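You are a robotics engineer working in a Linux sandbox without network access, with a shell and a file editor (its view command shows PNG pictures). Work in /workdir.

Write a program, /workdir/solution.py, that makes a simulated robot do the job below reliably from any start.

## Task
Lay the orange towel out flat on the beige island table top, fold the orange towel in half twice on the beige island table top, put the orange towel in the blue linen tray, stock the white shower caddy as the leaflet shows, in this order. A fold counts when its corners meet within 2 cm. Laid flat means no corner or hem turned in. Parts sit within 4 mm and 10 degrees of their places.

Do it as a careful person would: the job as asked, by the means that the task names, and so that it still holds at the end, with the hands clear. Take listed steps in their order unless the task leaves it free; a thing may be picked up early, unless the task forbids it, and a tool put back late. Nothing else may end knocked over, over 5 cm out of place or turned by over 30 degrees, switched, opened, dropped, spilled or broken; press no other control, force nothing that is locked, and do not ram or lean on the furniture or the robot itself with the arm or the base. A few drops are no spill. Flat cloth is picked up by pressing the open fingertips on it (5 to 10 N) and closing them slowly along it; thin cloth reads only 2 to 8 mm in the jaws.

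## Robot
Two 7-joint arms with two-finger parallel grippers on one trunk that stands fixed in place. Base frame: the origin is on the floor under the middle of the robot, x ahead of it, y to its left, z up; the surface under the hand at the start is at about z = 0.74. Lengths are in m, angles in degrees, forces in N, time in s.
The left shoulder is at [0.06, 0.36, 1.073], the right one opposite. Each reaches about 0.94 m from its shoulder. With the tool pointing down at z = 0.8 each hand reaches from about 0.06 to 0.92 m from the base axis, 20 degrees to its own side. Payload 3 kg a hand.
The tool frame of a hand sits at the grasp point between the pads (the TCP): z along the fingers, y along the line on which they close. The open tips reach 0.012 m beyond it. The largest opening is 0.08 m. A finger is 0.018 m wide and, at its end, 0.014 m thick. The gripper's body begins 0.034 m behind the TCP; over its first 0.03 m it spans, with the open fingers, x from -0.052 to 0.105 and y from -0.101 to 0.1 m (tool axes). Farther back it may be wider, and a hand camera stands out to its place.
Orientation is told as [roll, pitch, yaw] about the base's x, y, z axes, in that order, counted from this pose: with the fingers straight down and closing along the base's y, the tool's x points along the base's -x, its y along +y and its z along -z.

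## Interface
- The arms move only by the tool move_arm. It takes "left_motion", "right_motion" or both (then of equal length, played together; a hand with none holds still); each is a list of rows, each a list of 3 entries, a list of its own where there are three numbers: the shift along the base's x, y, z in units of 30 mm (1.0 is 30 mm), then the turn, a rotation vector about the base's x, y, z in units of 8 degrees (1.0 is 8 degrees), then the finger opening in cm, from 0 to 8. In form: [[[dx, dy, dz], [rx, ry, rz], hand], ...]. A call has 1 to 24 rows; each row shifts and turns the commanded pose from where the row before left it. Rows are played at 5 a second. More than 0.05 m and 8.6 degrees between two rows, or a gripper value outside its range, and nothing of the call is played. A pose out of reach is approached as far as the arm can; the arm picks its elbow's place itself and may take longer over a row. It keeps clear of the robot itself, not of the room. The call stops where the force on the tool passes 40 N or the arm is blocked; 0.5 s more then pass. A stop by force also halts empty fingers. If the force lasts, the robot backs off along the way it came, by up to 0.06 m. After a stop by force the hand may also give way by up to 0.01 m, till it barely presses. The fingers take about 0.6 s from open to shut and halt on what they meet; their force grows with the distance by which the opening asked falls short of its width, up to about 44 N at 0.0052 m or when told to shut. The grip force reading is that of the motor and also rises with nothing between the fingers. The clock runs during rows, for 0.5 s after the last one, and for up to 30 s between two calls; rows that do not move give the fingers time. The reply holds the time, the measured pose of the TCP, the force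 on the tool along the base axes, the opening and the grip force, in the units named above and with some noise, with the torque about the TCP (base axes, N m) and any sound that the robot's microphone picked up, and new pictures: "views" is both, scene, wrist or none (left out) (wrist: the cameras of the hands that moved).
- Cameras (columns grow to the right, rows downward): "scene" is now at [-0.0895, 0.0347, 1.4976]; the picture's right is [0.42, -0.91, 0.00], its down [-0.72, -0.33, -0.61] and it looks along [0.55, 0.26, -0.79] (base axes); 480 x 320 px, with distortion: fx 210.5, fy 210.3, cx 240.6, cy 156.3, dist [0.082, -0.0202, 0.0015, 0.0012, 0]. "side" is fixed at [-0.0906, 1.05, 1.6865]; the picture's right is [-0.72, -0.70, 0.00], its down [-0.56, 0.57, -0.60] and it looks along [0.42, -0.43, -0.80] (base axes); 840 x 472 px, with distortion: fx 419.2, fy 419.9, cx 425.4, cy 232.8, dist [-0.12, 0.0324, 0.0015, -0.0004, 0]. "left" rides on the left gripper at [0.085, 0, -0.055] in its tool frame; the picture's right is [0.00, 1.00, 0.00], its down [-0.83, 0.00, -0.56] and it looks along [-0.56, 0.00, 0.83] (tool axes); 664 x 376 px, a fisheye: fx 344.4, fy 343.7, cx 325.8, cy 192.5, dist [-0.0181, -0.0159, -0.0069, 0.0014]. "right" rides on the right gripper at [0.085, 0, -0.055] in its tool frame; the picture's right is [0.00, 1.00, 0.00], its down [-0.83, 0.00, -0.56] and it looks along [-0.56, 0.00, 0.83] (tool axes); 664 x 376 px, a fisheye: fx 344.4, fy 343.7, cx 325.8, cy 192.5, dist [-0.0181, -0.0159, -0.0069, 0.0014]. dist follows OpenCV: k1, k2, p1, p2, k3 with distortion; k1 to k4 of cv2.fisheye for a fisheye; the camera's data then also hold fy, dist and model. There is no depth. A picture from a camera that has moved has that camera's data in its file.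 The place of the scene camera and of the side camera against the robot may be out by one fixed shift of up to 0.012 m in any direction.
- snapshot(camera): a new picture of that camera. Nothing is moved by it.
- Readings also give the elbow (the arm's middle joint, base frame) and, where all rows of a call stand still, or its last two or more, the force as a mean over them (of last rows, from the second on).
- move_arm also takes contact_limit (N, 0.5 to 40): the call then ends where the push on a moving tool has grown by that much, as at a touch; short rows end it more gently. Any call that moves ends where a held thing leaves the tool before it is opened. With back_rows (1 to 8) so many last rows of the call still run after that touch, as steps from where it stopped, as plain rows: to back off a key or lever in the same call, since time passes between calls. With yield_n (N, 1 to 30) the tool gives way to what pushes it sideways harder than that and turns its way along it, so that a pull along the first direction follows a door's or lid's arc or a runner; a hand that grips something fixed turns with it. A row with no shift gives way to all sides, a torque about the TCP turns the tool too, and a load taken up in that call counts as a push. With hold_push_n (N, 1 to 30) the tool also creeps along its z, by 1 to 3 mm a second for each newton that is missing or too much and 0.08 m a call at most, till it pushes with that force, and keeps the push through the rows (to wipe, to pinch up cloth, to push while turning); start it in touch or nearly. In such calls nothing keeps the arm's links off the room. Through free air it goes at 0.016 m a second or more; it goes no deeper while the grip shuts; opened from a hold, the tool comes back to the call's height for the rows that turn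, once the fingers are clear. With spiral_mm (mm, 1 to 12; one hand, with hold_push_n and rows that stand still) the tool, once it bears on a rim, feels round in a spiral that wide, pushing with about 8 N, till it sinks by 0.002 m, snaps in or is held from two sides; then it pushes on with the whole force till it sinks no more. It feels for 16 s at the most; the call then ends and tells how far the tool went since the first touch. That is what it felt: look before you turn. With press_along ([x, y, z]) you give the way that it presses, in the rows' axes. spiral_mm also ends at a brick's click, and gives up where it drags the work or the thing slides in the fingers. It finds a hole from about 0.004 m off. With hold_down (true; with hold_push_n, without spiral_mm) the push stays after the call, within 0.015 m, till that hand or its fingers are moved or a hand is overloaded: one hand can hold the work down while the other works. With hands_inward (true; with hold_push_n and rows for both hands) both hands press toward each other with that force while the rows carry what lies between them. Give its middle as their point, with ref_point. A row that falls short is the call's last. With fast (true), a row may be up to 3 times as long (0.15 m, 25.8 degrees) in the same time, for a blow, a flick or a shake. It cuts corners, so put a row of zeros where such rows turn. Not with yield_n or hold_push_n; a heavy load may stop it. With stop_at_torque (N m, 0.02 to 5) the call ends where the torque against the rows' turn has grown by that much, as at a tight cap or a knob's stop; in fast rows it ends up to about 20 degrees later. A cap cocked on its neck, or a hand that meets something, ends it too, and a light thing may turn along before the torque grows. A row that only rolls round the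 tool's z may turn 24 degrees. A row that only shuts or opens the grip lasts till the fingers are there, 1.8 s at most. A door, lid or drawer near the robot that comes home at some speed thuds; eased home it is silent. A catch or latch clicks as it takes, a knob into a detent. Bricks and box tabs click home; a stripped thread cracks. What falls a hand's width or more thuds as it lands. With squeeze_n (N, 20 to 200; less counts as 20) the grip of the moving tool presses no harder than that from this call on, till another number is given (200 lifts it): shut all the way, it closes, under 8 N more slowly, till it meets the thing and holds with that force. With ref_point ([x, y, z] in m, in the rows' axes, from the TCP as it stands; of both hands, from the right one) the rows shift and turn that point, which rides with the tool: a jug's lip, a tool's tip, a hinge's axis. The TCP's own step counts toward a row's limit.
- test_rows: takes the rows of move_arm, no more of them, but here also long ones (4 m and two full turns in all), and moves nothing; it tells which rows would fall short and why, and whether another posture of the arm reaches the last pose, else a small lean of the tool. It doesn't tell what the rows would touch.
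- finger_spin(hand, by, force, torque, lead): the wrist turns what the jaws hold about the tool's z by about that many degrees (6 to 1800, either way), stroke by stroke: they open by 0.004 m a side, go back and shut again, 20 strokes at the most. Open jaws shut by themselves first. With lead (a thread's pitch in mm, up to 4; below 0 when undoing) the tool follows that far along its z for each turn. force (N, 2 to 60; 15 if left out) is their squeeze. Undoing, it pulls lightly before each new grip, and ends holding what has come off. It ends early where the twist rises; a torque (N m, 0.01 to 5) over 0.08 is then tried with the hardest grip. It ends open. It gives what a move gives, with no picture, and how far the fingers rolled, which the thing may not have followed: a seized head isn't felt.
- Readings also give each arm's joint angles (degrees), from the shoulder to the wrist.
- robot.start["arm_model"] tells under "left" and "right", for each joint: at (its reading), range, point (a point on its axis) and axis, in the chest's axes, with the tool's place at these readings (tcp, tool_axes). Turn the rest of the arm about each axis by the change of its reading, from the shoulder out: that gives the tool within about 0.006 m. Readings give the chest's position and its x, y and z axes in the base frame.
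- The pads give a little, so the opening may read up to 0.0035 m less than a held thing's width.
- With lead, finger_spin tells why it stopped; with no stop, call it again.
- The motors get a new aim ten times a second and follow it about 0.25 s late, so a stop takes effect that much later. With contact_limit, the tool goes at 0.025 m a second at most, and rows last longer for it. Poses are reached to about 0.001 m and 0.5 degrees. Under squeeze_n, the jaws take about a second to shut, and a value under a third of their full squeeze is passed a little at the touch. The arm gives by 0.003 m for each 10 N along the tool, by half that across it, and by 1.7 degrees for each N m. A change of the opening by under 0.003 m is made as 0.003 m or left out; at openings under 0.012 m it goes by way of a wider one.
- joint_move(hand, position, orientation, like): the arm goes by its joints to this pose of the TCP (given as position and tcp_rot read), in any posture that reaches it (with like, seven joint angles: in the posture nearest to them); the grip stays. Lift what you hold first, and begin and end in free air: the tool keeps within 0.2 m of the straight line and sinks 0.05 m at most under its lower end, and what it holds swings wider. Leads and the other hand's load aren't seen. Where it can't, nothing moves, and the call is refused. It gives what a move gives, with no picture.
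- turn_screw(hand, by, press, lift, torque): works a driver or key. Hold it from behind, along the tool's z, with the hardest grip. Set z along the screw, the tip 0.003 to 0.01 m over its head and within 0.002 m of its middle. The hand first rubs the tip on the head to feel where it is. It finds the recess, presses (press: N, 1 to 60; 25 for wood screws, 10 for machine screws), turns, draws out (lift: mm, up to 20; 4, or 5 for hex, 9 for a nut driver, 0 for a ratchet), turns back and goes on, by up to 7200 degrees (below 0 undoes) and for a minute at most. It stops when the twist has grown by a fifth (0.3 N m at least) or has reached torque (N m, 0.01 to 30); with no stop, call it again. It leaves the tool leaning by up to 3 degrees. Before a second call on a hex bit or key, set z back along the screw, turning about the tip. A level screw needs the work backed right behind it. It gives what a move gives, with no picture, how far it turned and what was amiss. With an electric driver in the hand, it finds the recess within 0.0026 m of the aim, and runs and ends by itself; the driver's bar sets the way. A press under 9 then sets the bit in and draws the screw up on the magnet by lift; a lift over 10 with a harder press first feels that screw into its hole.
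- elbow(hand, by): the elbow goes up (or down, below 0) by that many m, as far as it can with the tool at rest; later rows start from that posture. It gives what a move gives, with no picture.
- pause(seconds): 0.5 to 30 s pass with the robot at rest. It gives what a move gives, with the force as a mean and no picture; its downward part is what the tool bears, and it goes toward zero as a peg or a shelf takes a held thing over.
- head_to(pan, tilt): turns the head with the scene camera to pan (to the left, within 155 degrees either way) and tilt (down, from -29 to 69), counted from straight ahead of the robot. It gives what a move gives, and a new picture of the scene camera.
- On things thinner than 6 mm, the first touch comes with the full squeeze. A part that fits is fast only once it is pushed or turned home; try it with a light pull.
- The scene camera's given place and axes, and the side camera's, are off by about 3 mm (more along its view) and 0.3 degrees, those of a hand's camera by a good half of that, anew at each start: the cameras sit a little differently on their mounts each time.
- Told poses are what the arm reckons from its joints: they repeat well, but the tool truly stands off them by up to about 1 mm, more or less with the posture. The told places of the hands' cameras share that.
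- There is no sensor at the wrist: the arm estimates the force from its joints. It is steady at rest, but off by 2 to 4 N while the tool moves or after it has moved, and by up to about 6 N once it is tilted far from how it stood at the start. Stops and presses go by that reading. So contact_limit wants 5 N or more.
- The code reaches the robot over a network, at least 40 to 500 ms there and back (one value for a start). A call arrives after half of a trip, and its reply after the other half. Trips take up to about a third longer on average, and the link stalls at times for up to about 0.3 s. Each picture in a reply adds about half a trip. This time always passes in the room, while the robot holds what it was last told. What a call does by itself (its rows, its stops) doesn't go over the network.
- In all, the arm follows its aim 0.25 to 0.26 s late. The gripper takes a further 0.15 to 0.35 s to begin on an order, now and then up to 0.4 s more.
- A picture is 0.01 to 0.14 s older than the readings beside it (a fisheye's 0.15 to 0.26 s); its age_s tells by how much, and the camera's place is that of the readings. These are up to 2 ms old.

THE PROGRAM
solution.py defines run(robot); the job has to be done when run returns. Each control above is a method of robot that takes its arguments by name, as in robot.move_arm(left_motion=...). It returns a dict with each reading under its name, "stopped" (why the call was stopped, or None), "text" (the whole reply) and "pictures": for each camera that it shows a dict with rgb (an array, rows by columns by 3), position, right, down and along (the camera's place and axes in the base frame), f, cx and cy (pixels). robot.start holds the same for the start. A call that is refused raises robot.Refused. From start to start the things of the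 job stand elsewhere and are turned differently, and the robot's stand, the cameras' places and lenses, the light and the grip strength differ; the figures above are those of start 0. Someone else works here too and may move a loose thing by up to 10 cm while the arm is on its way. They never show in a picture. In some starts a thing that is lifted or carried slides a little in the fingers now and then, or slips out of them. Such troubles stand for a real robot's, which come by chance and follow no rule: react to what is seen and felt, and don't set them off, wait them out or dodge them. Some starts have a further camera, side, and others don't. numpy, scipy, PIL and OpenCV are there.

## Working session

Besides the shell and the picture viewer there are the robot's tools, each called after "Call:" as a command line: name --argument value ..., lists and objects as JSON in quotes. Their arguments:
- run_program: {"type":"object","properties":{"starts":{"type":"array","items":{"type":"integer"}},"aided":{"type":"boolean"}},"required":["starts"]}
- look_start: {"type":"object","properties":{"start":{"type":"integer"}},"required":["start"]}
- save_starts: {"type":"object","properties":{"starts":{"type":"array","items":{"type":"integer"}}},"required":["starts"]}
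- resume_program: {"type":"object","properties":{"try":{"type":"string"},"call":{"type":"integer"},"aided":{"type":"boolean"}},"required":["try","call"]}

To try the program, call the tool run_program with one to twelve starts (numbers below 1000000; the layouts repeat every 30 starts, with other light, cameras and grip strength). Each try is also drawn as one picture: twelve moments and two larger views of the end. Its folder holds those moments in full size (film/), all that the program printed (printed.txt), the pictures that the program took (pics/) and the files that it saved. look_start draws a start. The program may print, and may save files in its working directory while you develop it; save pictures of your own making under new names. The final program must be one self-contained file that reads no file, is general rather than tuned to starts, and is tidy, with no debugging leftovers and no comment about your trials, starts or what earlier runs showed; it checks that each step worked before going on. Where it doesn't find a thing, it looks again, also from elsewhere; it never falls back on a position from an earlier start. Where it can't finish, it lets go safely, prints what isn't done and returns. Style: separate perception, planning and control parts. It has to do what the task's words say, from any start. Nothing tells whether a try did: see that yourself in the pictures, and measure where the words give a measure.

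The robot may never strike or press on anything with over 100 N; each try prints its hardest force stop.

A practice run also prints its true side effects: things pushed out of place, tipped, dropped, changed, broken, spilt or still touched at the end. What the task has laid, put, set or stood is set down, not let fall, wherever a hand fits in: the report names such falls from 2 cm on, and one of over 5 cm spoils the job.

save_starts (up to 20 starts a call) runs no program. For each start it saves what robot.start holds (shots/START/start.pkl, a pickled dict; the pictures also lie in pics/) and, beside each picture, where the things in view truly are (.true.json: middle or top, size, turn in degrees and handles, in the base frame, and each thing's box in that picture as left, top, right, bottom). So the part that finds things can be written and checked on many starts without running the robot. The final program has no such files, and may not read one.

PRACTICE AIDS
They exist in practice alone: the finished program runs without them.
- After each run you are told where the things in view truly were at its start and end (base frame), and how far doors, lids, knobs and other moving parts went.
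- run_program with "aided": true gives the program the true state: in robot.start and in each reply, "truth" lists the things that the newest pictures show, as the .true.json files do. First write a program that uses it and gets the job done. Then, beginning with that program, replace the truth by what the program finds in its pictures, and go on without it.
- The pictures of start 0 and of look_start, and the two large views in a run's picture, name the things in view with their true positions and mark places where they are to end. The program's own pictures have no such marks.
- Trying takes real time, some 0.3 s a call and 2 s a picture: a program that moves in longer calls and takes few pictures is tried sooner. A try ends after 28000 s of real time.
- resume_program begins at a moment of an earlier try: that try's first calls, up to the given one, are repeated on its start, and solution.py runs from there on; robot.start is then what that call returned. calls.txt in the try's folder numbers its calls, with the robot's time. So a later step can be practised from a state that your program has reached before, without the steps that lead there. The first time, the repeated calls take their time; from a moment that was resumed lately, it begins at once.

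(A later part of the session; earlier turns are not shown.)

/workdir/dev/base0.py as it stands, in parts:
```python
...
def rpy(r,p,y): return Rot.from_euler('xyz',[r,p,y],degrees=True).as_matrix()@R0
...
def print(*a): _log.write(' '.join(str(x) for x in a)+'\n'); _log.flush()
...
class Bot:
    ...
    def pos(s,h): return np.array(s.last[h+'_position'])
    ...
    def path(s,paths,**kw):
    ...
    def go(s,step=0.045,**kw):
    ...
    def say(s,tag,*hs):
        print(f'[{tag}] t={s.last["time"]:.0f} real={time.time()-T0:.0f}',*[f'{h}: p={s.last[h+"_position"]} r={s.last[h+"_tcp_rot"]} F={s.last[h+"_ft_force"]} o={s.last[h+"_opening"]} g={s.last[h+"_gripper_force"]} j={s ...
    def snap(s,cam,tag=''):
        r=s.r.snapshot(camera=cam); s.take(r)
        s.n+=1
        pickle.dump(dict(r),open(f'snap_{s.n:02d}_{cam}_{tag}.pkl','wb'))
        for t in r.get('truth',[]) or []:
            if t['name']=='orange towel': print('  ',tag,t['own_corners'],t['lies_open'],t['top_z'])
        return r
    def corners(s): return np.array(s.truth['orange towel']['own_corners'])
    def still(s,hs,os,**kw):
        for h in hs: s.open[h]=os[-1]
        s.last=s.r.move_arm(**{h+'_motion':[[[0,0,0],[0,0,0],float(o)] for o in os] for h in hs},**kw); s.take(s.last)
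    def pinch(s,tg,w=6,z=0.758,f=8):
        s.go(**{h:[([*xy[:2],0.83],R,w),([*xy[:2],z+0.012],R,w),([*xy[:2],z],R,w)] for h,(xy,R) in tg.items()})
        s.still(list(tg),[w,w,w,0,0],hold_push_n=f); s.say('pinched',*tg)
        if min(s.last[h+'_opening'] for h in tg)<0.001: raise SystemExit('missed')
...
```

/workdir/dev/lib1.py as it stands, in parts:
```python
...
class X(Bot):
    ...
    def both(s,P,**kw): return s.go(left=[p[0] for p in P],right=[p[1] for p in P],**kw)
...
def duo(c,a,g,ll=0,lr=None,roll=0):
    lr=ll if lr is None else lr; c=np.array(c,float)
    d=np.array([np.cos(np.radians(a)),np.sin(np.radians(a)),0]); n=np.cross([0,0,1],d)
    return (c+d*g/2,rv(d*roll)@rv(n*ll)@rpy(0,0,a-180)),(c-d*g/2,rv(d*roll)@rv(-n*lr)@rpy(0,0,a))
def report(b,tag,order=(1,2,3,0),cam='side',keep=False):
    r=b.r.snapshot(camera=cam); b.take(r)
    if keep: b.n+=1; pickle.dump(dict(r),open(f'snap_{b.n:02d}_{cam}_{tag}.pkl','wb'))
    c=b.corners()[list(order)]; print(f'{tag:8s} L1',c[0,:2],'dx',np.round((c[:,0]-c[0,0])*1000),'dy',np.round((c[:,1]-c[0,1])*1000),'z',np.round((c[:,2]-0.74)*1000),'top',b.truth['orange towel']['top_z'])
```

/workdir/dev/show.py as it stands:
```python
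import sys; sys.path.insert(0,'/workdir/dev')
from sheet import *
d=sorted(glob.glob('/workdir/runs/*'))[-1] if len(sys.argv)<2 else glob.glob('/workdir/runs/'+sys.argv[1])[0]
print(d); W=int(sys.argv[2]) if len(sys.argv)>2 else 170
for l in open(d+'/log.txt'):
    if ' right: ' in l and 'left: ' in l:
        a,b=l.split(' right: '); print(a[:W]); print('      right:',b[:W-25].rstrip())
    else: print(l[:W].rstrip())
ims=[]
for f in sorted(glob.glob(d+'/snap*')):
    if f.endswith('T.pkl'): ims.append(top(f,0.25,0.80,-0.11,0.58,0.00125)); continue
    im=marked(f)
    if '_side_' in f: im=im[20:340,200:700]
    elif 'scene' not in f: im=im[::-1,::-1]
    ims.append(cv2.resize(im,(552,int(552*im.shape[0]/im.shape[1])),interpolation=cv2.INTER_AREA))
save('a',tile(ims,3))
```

View /workdir/tmp/a.png

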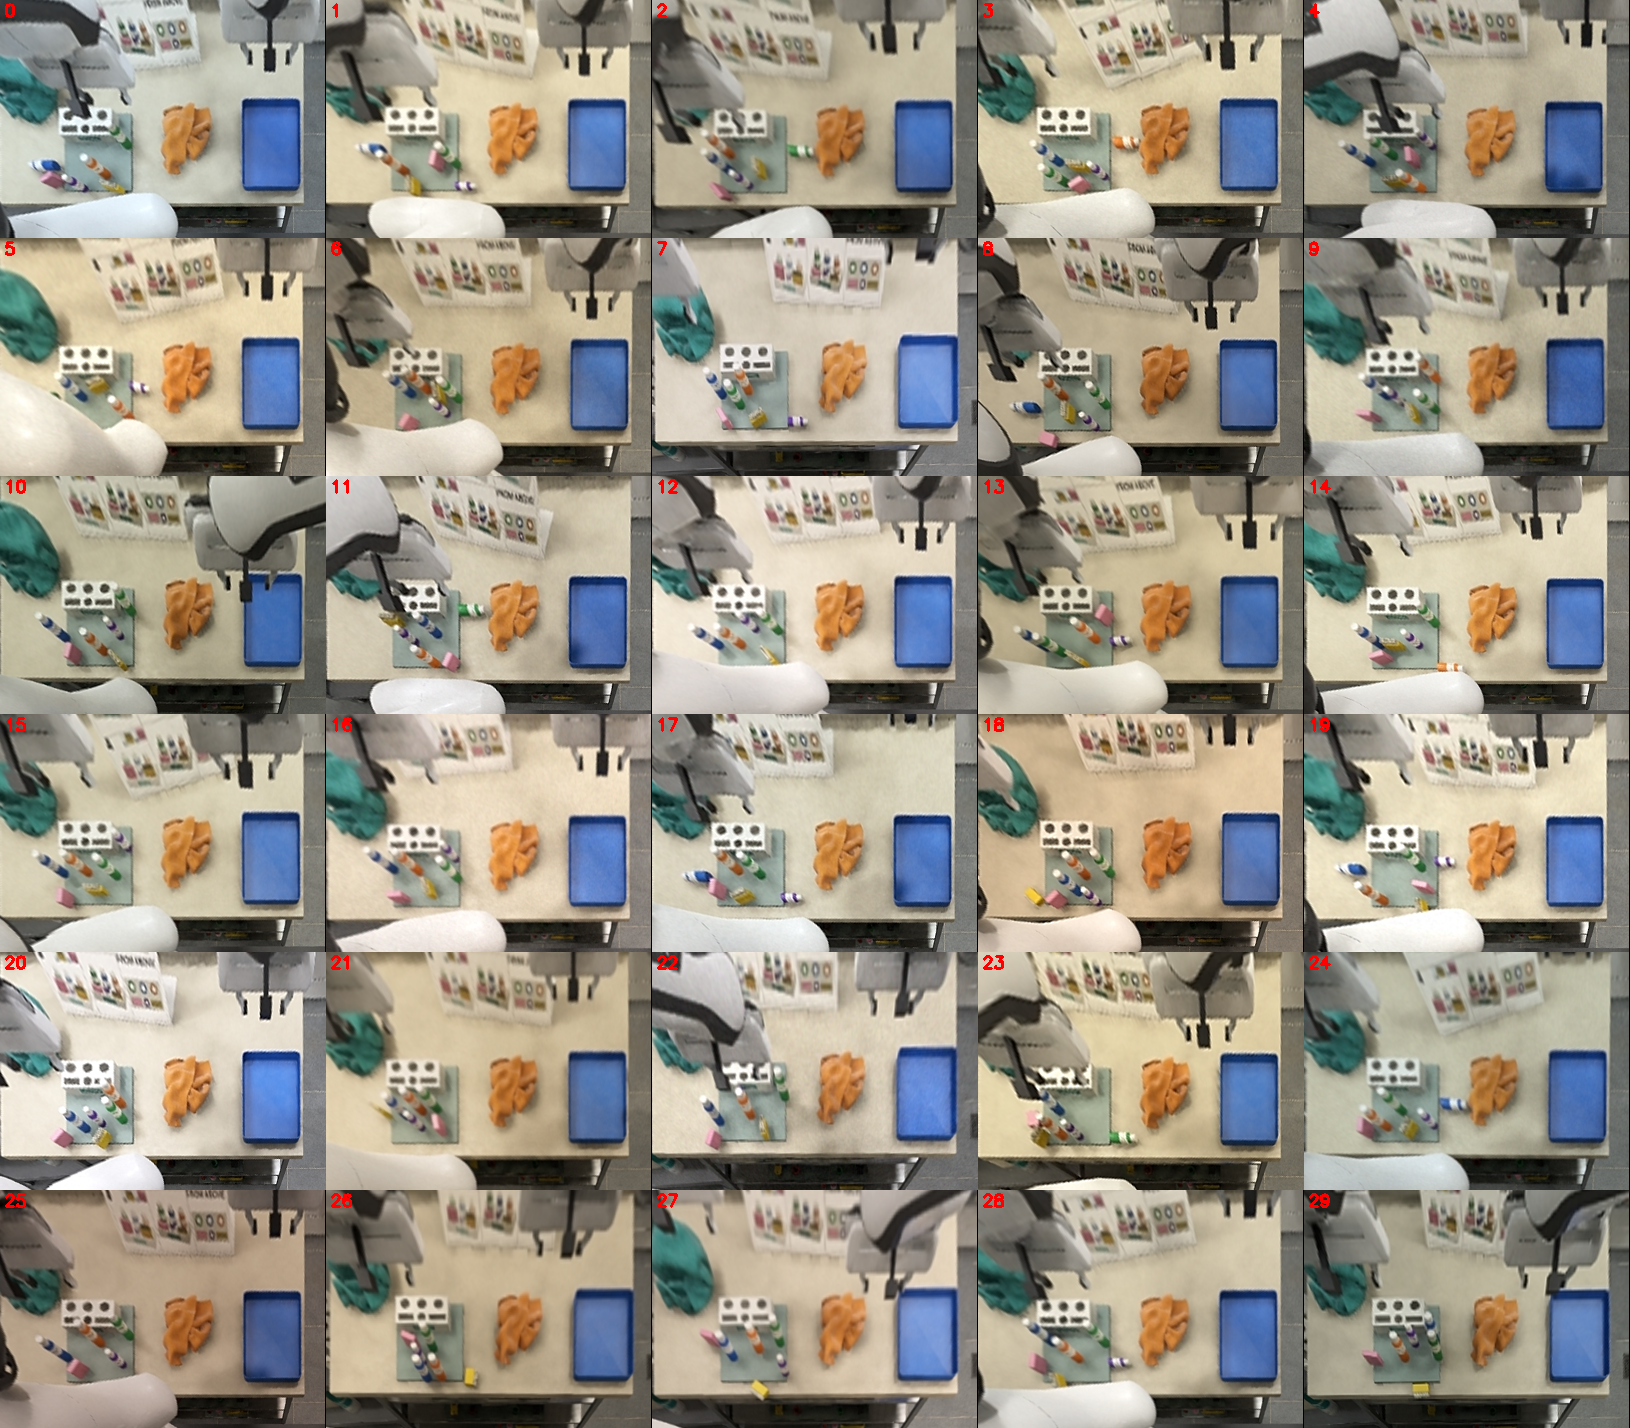

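```bash
cd /workdir; cat >> dev/lib1.py <<'EOF'
def edgefold(b,mx,my,g,half,pitch,w,z,xend,rep):
    D=lambda x,z,t=0: duo([x,my,z],90,g,3,3,t)
    e=0.285+b.o[0]
    P=D(mx,0.92); b.both([P])
    b.pinch({L:(P[0][0],P[0][1]),Rr:(P[1][0],P[1][1])},w=w,z=z,f=9)
    top=0.78+half
    b.both([D(mx,0.85),D(mx,top),D(e+0.07,top,30),D(e-0.03,top,pitch)],step=0.03); rep('hang')
    z1=0.755+0.1*np.sin(np.radians(pitch))-0.034*np.cos(np.radians(pitch))+0.012
    b.both([D(e-0.03,z1+0.01,pitch)],step=0.04); b.say('low',L,Rr)
    b.both([D(e+0.015,z1,pitch),D(e+half+0.02,z1,pitch)],step=0.02); rep('on')
    b.both([D(e+half+0.06,0.785,20),D(xend,0.772,10)],step=0.03)
    b.still([L,Rr],[3]); b.both([tuple((w[0],w[1],3) for w in D(xend+0.005,0.85,5))]); rep('free')
def pressturn(b,h,m,t,y0,y1,z,f=6):
    R=rpy(0,0,y0)
    b.go(**{h:[([*m,0.86],R,8),([*m,z+0.015],R,8),([*m,z],R,8)]}); b.still([h],[8]*3,hold_push_n=f); b.say('press',h)
    p=b.pos(h); t=np.array([*t,p[2]]); n=max(int(abs(y1-y0)/7)+1,int(np.linalg.norm(t-p)/0.015)+1)
    b.path({h:[(p+(t-p)*i/n,rpy(0,0,y0+(y1-y0)*i/n)) for i in range(1,n+1)]},hold_push_n=f); b.say('turned',h)
    b.go(**{h:[(b.pos(h)+[0,0,0.08],None)]})
EOF
cat > dev/e21.py <<'EOF'
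def run(robot):
    b=X(robot); print('off [0 0]')
    b.snap(L,'s'); c=b.corners()
    rep=lambda t,**k: report(b,t,order=(3,0,2,1),**k)
    edgefold(b,c[:,0].mean(),c[:,1].mean(),0.245,0.235,45,5.0,0.758,0.60,rep)
    b.go(right=([0.42,0.0,0.95],rpy(0,0,90),8))
    c=b.corners(); m=c[:,:2].mean(0)+[0.115,0]
    pressturn(b,L,m,[0.47,0.32],-90,0,0.763)
    b.go(left=([0.48,0.30,1.1],rpy(0,15,0))); b.snap(L,'turnT'); rep('turned')
    c=b.corners(); near=np.argsort(c[:,0])[:2]
    rep=lambda t,**k: report(b,t,order=(0,3,2,1) if 1 in near else (1,2,3,0),**k)
    edgefold(b,c[:,0].mean(),c[:,1].mean()+0.113,0.18,0.15,57,5.0,0.763,0.60,rep)
    b.go(left=([0.45,0.45,1.05],rpy(0,0,-45),8),right=([0.48,0.2,1.0],rpy(0,15,0),8)); b.snap(Rr,'f2T')
EOF
cat dev/base0.py dev/lib1.py dev/e21.py > solution.py
```

```text
(no output)
```

Call:
resume_program --try "runs/016_start9" --call 78 --aided true

```text
start 9: the program ran to its end; ended at 278 s after 35 calls; force stops 0; side effects: none; picture: runs/024_start9/film.png
truly, at the start (base frame, m): orange towel middle [0.525, 0.354, 0.763], its own corners [[0.516, 0.32, 0.742], [0.643, 0.255, 0.752], [0.636, 0.3, 0.773], [0.398, 0.368, 0.743]], 24% lying open; beige island table top top [0.674, 0.485, 0.74], turned -90.0 degrees; blue linen tray top [0.49, 0.015, 0.744], turned -90.0 degrees; green shampoo bottle middle [0.402, 0.56, 0.797], turned -127.0 degrees; blue shower gel bottle middle [0.458, 0.748, 0.797], turned -146.0 degrees; orange lotion bottle middle [0.524, 0.557, 0.797], turned 98.0 degrees; purple deodorant bottle middle [0.43, 0.685, 0.787], turned 18.0 degrees; pink soap bar middle [0.367, 0.8, 0.773], turned -93.0 degrees; yellow nail brush middle [0.379, 0.633, 0.773], turned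 -162.0 degrees; blue linen tray middle [0.49, 0.015, 0.757], turned -90.0 degrees; shower stock board middle [0.475, 0.685, 0.745], turned -90.0 degrees; white shower caddy middle [0.561, 0.7, 0.767], turned -90.0 degrees
truly, at the end (base frame, m): orange towel middle [0.497, 0.35, 0.751], its own corners [[0.463, 0.218, 0.754], [0.461, 0.188, 0.743], [0.331, 0.379, 0.743], [0.358, 0.356, 0.758]], 37% lying open; beige island table top top [0.674, 0.485, 0.74], turned -90.0 degrees; blue linen tray top [0.49, 0.015, 0.744], turned -90.0 degrees; green shampoo bottle middle [0.402, 0.56, 0.797], turned -127.0 degrees; blue shower gel bottle middle [0.458, 0.748, 0.797], turned -146.0 degrees; orange lotion bottle middle [0.524, 0.557, 0.797], turned 98.0 degrees; purple deodorant bottle middle [0.43, 0.685, 0.787], turned 18.0 degrees; pink soap bar middle [0.367, 0.8, 0.773], turned -93.0 degrees; yellow nail brush middle [0.379, 0.633, 0.773], turned -162.0 degrees; blue linen tray middle [0.49, 0.015, 0.757], turned -90.0 degrees; shower stock board middle [0.475, 0.685, 0.745], turned -90.0 degrees; white shower caddy middle [0.561, 0.7, 0.767], turned -90.0 degrees
```

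```bash
cd /workdir; python dev/show.py '024*' 150 | grep -v "^   [a-zA-Z0-9]* \[\["; tail -1 runs/024*/calls.txt
```

```text
/workdir/runs/024_start9
off [0 0]
[pinched] t=206 real=37 left: p=[0.5276, 0.419, 0.7565] r=[0.2, -2.6, -90.1] F=[-0.2, -1.1, 9.1] o=0.0046 g=36.7 j=[7.0, 27.6, -10.5, 138.7, 28.2, 15.
      right: p=[0.5273, 0.176, 0.7558] r=[0.0, -3.1, 90.0] F=[1.1, 1.2, 8.9] o=0.0042 g=37.0 j=[35.3, 54.7, 15.9, 85.8, -16.8, 39.5, -32.7
short right 0.007 [0.255  0.1735 1.0079] [23.8, 23.7, 38.2, 105.9, 27.2, 77.1, -37.9]
hang     L1 [0.237 0.446] dx [  0.   2.   4. -17.] dy [   0.    8. -295. -286.] z [41. 53. 37. 43.] top 1.013
[low] t=215 real=93 left: p=[0.2542, 0.4191, 0.8235] r=[-45.1, -2.0, -87.9] F=[-1.2, -0.6, -0.9] o=0.0042 g=37.1 j=[11.2, 4.9, -22.9, 160.6, -4.5, 59.
      right: p=[0.2544, 0.1743, 0.8246] r=[44.9, -2.0, 88.1] F=[0.3, -0.5, -0.8] o=0.0042 g=37.2 j=[29.4, 42.4, 32.8, 107.3, 20.6, 59.5, -
short left 0.018 [0.5217 0.4192 0.8136] [8.3, 37.5, -16.1, 106.8, 6.6, 82.4, -101.0]
short right 0.033 [0.5071 0.1742 0.8132] [34.2, 82.7, 24.6, 26.1, 8.0, 104.0, -44.5]
on       L1 [0.316 0.451] dx [ 0.  6. -9. -9.] dy [   0.    3. -298. -292.] z [ 8. 11.  3. 16.] top 0.817
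free     L1 [0.385 0.446] dx [0. 6. 1. 1.] dy [   0.    3. -299. -293.] z [ 7. 11.  3. 15.] top 0.777
[press] t=234 real=176 left: p=[0.5024, 0.2998, 0.7605] r=[0.1, 0.1, -90.1] F=[-2.2, 0.9, 3.8] o=0.0801 g=0.1 j=[16.6, 24.2, -6.4, 144.7, 12.9, 11.4,
[turned] t=238 real=192 left: p=[0.47, 0.3209, 0.7597] r=[-0.1, -0.4, -0.3] F=[-0.1, 0.8, 5.8] o=0.0801 g=0.0 j=[31.0, 23.6, -17.4, 148.7, 40.1, 10.7,
turned   L1 [0.314 0.225] dx [  0.  -2. 291. 287.] dy [  0.   6. -37. -37.] z [ 7. 11.  3. 15.] top 0.755
[pinched] t=252 real=231 left: p=[0.4581, 0.4102, 0.759] r=[0.4, -3.1, -89.9] F=[-0.9, -0.8, 9.3] o=0.008 g=36.6 j=[122.0, -29.8, -142.8, 147.6, -59.4
      right: p=[0.4579, 0.2328, 0.7591] r=[-0.3, -3.2, 90.2] F=[1.4, -0.1, 8.9] o=0.0046 g=36.5 j=[43.3, 54.5, 15.0, 85.5, -16.5, 39.3, -2
short right 0.006 [0.2548 0.2304 0.9242] [27.3, 46.7, 39.3, 91.2, 24.2, 77.6, -35.9]
hang     L1 [0.254 0.191] dx [  0.   6. -45. -43.] dy [  0. 188. 172.  32.] z [ 53. -67. -33.  64.] top 0.93
[low] t=259 real=271 left: p=[0.2555, 0.4111, 0.8427] r=[-56.9, -1.4, -87.4] F=[-1.2, -1.7, 0.2] o=0.007 g=32.2 j=[58.6, 22.5, -62.7, 153.1, 12.2, 75.
      right: p=[0.2551, 0.2301, 0.8428] r=[56.6, -1.7, 87.5] F=[0.3, 0.9, -1.4] o=0.0042 g=36.4 j=[30.0, 54.4, 36.3, 89.5, 21.3, 72.5, -39
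short left 0.02 [0.4351 0.4107 0.8322] [33.5, 40.1, -41.1, 116.8, 15.9, 91.6, -111.4]
short right 0.037 [0.4176 0.2299 0.8313] [38.7, 86.4, 32.3, 23.1, 12.9, 108.7, -35.8]
on       L1 [0.336 0.191] dx [  0. -97. -98.   3.] dy [  0. 194. 171.  31.] z [  3. -49.  -1.  11.] top 0.836
short left 0.025 [0.5752 0.4107 0.7764] [25.9, 35.7, -30.8, 121.3, 29.1, 44.4, -115.8]
short right 0.032 [0.5683 0.229  0.7764] [41.2, 82.9, 19.0, 26.9, -7.6, 78.1, -42.7]
free     L1 [0.461 0.188] dx [   0. -130. -103.    2.] dy [  0. 191. 168.  30.] z [ 3.  3. 18. 14.] top 0.785
113 277.5 s snapshot
```

View /workdir/tmp/a.png

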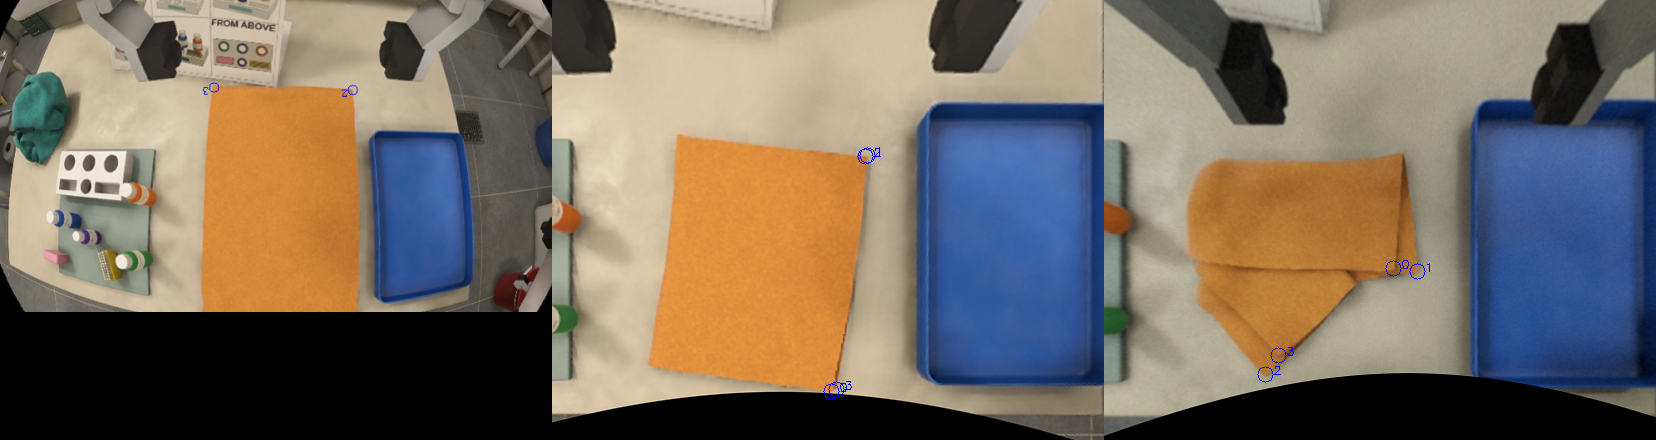

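```bash
cd /workdir; ls dev; cat dev/base0.py dev/lib1.py dev/e21.py
```

```text
base0.py
cam.py
e1.py
e10.py
e11.py
e12.py
e13.py
e14.py
e15.py
e16.py
e17.py
e18.py
e19.py
e2.py
e20.py
e21.py
e3.py
e4.py
e5.py
e6.py
e7.py
e8.py
e9.py
lib1.py
multi.py
sheet.py
show.py
summ.py
summ2.py
t1.py
import time, pickle, sys
import numpy as np, cv2
from scipy.spatial.transform import Rotation as Rot
R0=np.diag([-1.,1.,-1.])
def rpy(r,p,y): return Rot.from_euler('xyz',[r,p,y],degrees=True).as_matrix()@R0
def rv(v): return Rot.from_rotvec(np.radians(np.array(v,float))).as_matrix()
def lean(yaw,tilt,az):
    a=np.radians(az); return rv(np.array([np.sin(a),-np.cos(a),0])*tilt)@rpy(0,0,yaw)
T0=time.time()
_log=open('log.txt','w')
def print(*a): _log.write(' '.join(str(x) for x in a)+'\n'); _log.flush()
SH={'left':np.array([0.06,0.36,1.073]),'right':np.array([0.06,-0.36,1.073])}
def span(h,p,R):
    z=R[:,2]; d=SH[h]-(np.array(p)-0.207*z); a=d@z; r=np.linalg.norm(d-a*z)
    return np.hypot(a,r-0.088)
def carry(h,p,yaw,t0=0,lim=0.675):
    az=np.degrees(np.arctan2(p[1]-SH[h][1],p[0]-SH[h][0])); best=None
    if span(h,p,lean(yaw,t0,az))<0.245:
        for t in np.arange(t0,-60,-1.):
            if span(h,p,lean(yaw,t,az))>=0.245: return (np.array(p,float),lean(yaw,t,az))
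    for t in np.arange(t0,90,1.):
        R=lean(yaw,t,az); sp=span(h,p,R)
        if best is None or sp<best[0]: best=(sp,R)
        if sp<lim: break
    return (np.array(p,float),best[1])
class Bot:
    def __init__(s,robot):
        s.r=robot; s.last=robot.start; s.open={h:(8 if robot.start[h+'_opening']>0.075 else 0 if robot.start[h+'_gripper_force']>15 else robot.start[h+'_opening']*100) for h in('left','right')}; s.n=0
        s.truth={}; s.take(robot.start)
    def take(s,r):
        for t in r.get('truth',[]) or []: s.truth[t['name']+('_top' if 'top' in t else '')]=t
    def pos(s,h): return np.array(s.last[h+'_position'])
    def rot(s,h): return rpy(*s.last[h+'_tcp_rot'])
    def path(s,paths,**kw):
        rows={}
        for h,P in paths.items():
            p,R=s.pos(h),s.rot(h); out=[]
            for w in P:
                if len(w)>2: s.open[h]=w[2]
                out.append([((np.array(w[0])-p)/0.03).tolist(),(np.degrees(Rot.from_matrix(w[1]@R.T).as_rotvec())/8).tolist(),float(s.open[h])])
                p,R=np.array(w[0]),w[1]
            rows[h]=out; n=len(out)
        for i in range(0,n,24):
            s.last=s.r.move_arm(**{h+'_motion':v[i:i+24] for h,v in rows.items()},**kw); s.take(s.last)
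            if s.last['stopped']: print('stopped',s.last['stopped']); break
        for h,P in paths.items():
            e=np.linalg.norm(s.pos(h)-P[-1][0])
            if e>0.005: print('short',h,round(e,3),s.pos(h),s.last[h+'_joint angles'])
        return s.last
    def go(s,step=0.045,**kw):
        g={h:kw.pop(h) for h in('left','right') if h in kw}
        g={h:(v if isinstance(v,list) else [v]) for h,v in g.items()}
        cur={h:(s.pos(h),s.rot(h),s.open[h]) for h in g}; paths={h:[] for h in g}
        for k in range(len(next(iter(g.values())))):
            n=1; tg={}
            for h in g:
                w=g[h][k]; p0,Ra,o0=cur[h]
                tg[h]=(np.array(w[0],float),w[1] if w[1] is not None else Ra,w[2] if len(w)>2 else o0)
                n=max(n,int(np.ceil(np.linalg.norm(tg[h][0]-p0)/step)),int(np.ceil(np.degrees(Rot.from_matrix(tg[h][1]@Ra.T).magnitude())/(8 if not kw.get('fast') else 16))))
            for h in g:
                p0,Ra,o0=cur[h]; p1,Rb,o1=tg[h]; w=Rot.from_matrix(Rb@Ra.T).as_rotvec()
                paths[h]+=[(p0+(p1-p0)*i/n,Rot.from_rotvec(w*i/n).as_matrix()@Ra,o0+(o1-o0)*i/n) for i in range(1,n+1)]
                cur[h]=tg[h]
        return s.path(paths,**kw)
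    def grip(s,n=4,**kw):
        g={h:kw.pop(h) for h in('left','right') if h in kw}
        P={h:[(s.pos(h)+[0,0,-0.00005*(i+1)],s.rot(h),s.open[h]+(o-s.open[h])*min(1,(i+1)/n)) for i in range(n)] for h,o in g.items()}
        for h,o in g.items(): P[h]+=[(P[h][-1][0],P[h][-1][1],o)]*2
        return s.path(P,**kw)
    def say(s,tag,*hs):
        print(f'[{tag}] t={s.last["time"]:.0f} real={time.time()-T0:.0f}',*[f'{h}: p={s.last[h+"_position"]} r={s.last[h+"_tcp_rot"]} F={s.last[h+"_ft_force"]} o={s.last[h+"_opening"]} g={s.last[h+"_gripper_force"]} j={s.last[h+"_joint angles"]}' for h in hs])
    def snap(s,cam,tag=''):
        r=s.r.snapshot(camera=cam); s.take(r)
        s.n+=1
        pickle.dump(dict(r),open(f'snap_{s.n:02d}_{cam}_{tag}.pkl','wb'))
        for t in r.get('truth',[]) or []:
            if t['name']=='orange towel': print('  ',tag,t['own_corners'],t['lies_open'],t['top_z'])
        return r
    def corners(s): return np.array(s.truth['orange towel']['own_corners'])
    def still(s,hs,os,**kw):
        for h in hs: s.open[h]=os[-1]
        s.last=s.r.move_arm(**{h+'_motion':[[[0,0,0],[0,0,0],float(o)] for o in os] for h in hs},**kw); s.take(s.last)
    def pinch(s,tg,w=6,z=0.758,f=8):
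        s.go(**{h:[([*xy[:2],0.83],R,w),([*xy[:2],z+0.012],R,w),([*xy[:2],z],R,w)] for h,(xy,R) in tg.items()})
        s.still(list(tg),[w,w,w,0,0],hold_push_n=f); s.say('pinched',*tg)
        if min(s.last[h+'_opening'] for h in tg)<0.001: raise SystemExit('missed')
def unit(v): v=np.array(v,float); return v/np.linalg.norm(v)
def ang(d): return np.degrees(np.arctan2(d[1],d[0]))
L,Rr='left','right'
import os
def unit(v): v=np.array(v,float); return v/np.linalg.norm(v)
def ang(d): return np.degrees(np.arctan2(d[1],d[0]))
L,Rr='left','right'
def pinchpose(h,xy,yaw):
    best=None
    for dy in (0,-15,15,-30,30,-45,45):
        for t in (0,-5,5,-10,10,-15,15,20,25,30,40):
            R=rpy(0,t,yaw+dy); sp=span(h,[*xy,0.755],R)
            c=abs(dy)/30+abs(t)/15+max(0,sp-0.70)*300+max(0,0.235-sp)*300
            if best is None or c<best[0]: best=(c,R)
    return best[1]
def yawof(R): return ang(-R[:2,0])
class X(Bot):
    o=np.zeros(3)
    def T(s,x,y,z): return np.array([x,y,z])+s.o
    def both(s,P,**kw): return s.go(left=[p[0] for p in P],right=[p[1] for p in P],**kw)
    def rows(s,P,**kw): return s.path({L:[p[0] for p in P],Rr:[p[1] for p in P]},**kw)
    def look(s,tag,x=0.53,z=1.19):
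        s.go(left=[carry(L,s.T(0.48,0.30,1.0),0)+(8,),(s.T(x,0.30,z),rpy(0,18,0),8)],right=[carry(Rr,s.T(0.42,0.05,0.95),45)+(8,),(s.T(0.4,-0.05,1.0),rpy(0,0,45),8)])
        s.snap(L,tag+'T')
    def release(s,hs,w=5):
        s.still(hs,[w]); s.go(**{h:[(s.pos(h)+[0,0,0.04],None,w),(s.pos(h)+[0.03,0,0.12],None,w)] for h in hs})
def home(b,h,p,yaw=0,pitch=0):
    like={L:[0,0,0,110,0,70,0],Rr:[45,10,0,110,0,60,0]}[h]
    b.last=b.r.joint_move(hand=h,position=[float(x) for x in p],orientation=[0,pitch,yaw],like=like); b.say('home',h)
def linepair(b,cx,cy,z,a,g):
    d=np.array([np.cos(np.radians(a)),np.sin(np.radians(a)),0])*g/2; p=b.T(cx,cy,z)
    return carry(L,p+d,a-180,0,0.70),carry(Rr,p-d,a,0,0.70)
def duo(c,a,g,ll=0,lr=None,roll=0):
    lr=ll if lr is None else lr; c=np.array(c,float)
    d=np.array([np.cos(np.radians(a)),np.sin(np.radians(a)),0]); n=np.cross([0,0,1],d)
    return (c+d*g/2,rv(d*roll)@rv(n*ll)@rpy(0,0,a-180)),(c-d*g/2,rv(d*roll)@rv(-n*lr)@rpy(0,0,a))
def report(b,tag,order=(1,2,3,0),cam='side',keep=False):
    r=b.r.snapshot(camera=cam); b.take(r)
    if keep: b.n+=1; pickle.dump(dict(r),open(f'snap_{b.n:02d}_{cam}_{tag}.pkl','wb'))
    c=b.corners()[list(order)]; print(f'{tag:8s} L1',c[0,:2],'dx',np.round((c[:,0]-c[0,0])*1000),'dy',np.round((c[:,1]-c[0,1])*1000),'z',np.round((c[:,2]-0.74)*1000),'top',b.truth['orange towel']['top_z'])
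def edgefold(b,mx,my,g,half,pitch,w,z,xend,rep):
    D=lambda x,z,t=0: duo([x,my,z],90,g,3,3,t)
    e=0.285+b.o[0]
    P=D(mx,0.92); b.both([P])
    b.pinch({L:(P[0][0],P[0][1]),Rr:(P[1][0],P[1][1])},w=w,z=z,f=9)
    top=0.78+half
    b.both([D(mx,0.85),D(mx,top),D(e+0.07,top,30),D(e-0.03,top,pitch)],step=0.03); rep('hang')
    z1=0.755+0.1*np.sin(np.radians(pitch))-0.034*np.cos(np.radians(pitch))+0.012
    b.both([D(e-0.03,z1+0.01,pitch)],step=0.04); b.say('low',L,Rr)
    b.both([D(e+0.015,z1,pitch),D(e+half+0.02,z1,pitch)],step=0.02); rep('on')
    b.both([D(e+half+0.06,0.785,20),D(xend,0.772,10)],step=0.03)
    b.still([L,Rr],[3]); b.both([tuple((w[0],w[1],3) for w in D(xend+0.005,0.85,5))]); rep('free')
def pressturn(b,h,m,t,y0,y1,z,f=6):
    R=rpy(0,0,y0)
    b.go(**{h:[([*m,0.86],R,8),([*m,z+0.015],R,8),([*m,z],R,8)]}); b.still([h],[8]*3,hold_push_n=f); b.say('press',h)
    p=b.pos(h); t=np.array([*t,p[2]]); n=max(int(abs(y1-y0)/7)+1,int(np.linalg.norm(t-p)/0.015)+1)
    b.path({h:[(p+(t-p)*i/n,rpy(0,0,y0+(y1-y0)*i/n)) for i in range(1,n+1)]},hold_push_n=f); b.say('turned',h)
    b.go(**{h:[(b.pos(h)+[0,0,0.08],None)]})
def run(robot):
    b=X(robot); print('off [0 0]')
    b.snap(L,'s'); c=b.corners()
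    rep=lambda t,**k: report(b,t,order=(3,0,2,1),**k)
    edgefold(b,c[:,0].mean(),c[:,1].mean(),0.245,0.235,45,5.0,0.758,0.60,rep)
    b.go(right=([0.42,0.0,0.95],rpy(0,0,90),8))
    c=b.corners(); m=c[:,:2].mean(0)+[0.115,0]
    pressturn(b,L,m,[0.47,0.32],-90,0,0.763)
    b.go(left=([0.48,0.30,1.1],rpy(0,15,0))); b.snap(L,'turnT'); rep('turned')
    c=b.corners(); near=np.argsort(c[:,0])[:2]
    rep=lambda t,**k: report(b,t,order=(0,3,2,1) if 1 in near else (1,2,3,0),**k)
    edgefold(b,c[:,0].mean(),c[:,1].mean()+0.113,0.18,0.15,57,5.0,0.763,0.60,rep)
    b.go(left=([0.45,0.45,1.05],rpy(0,0,-45),8),right=([0.48,0.2,1.0],rpy(0,15,0),8)); b.snap(Rr,'f2T')
```

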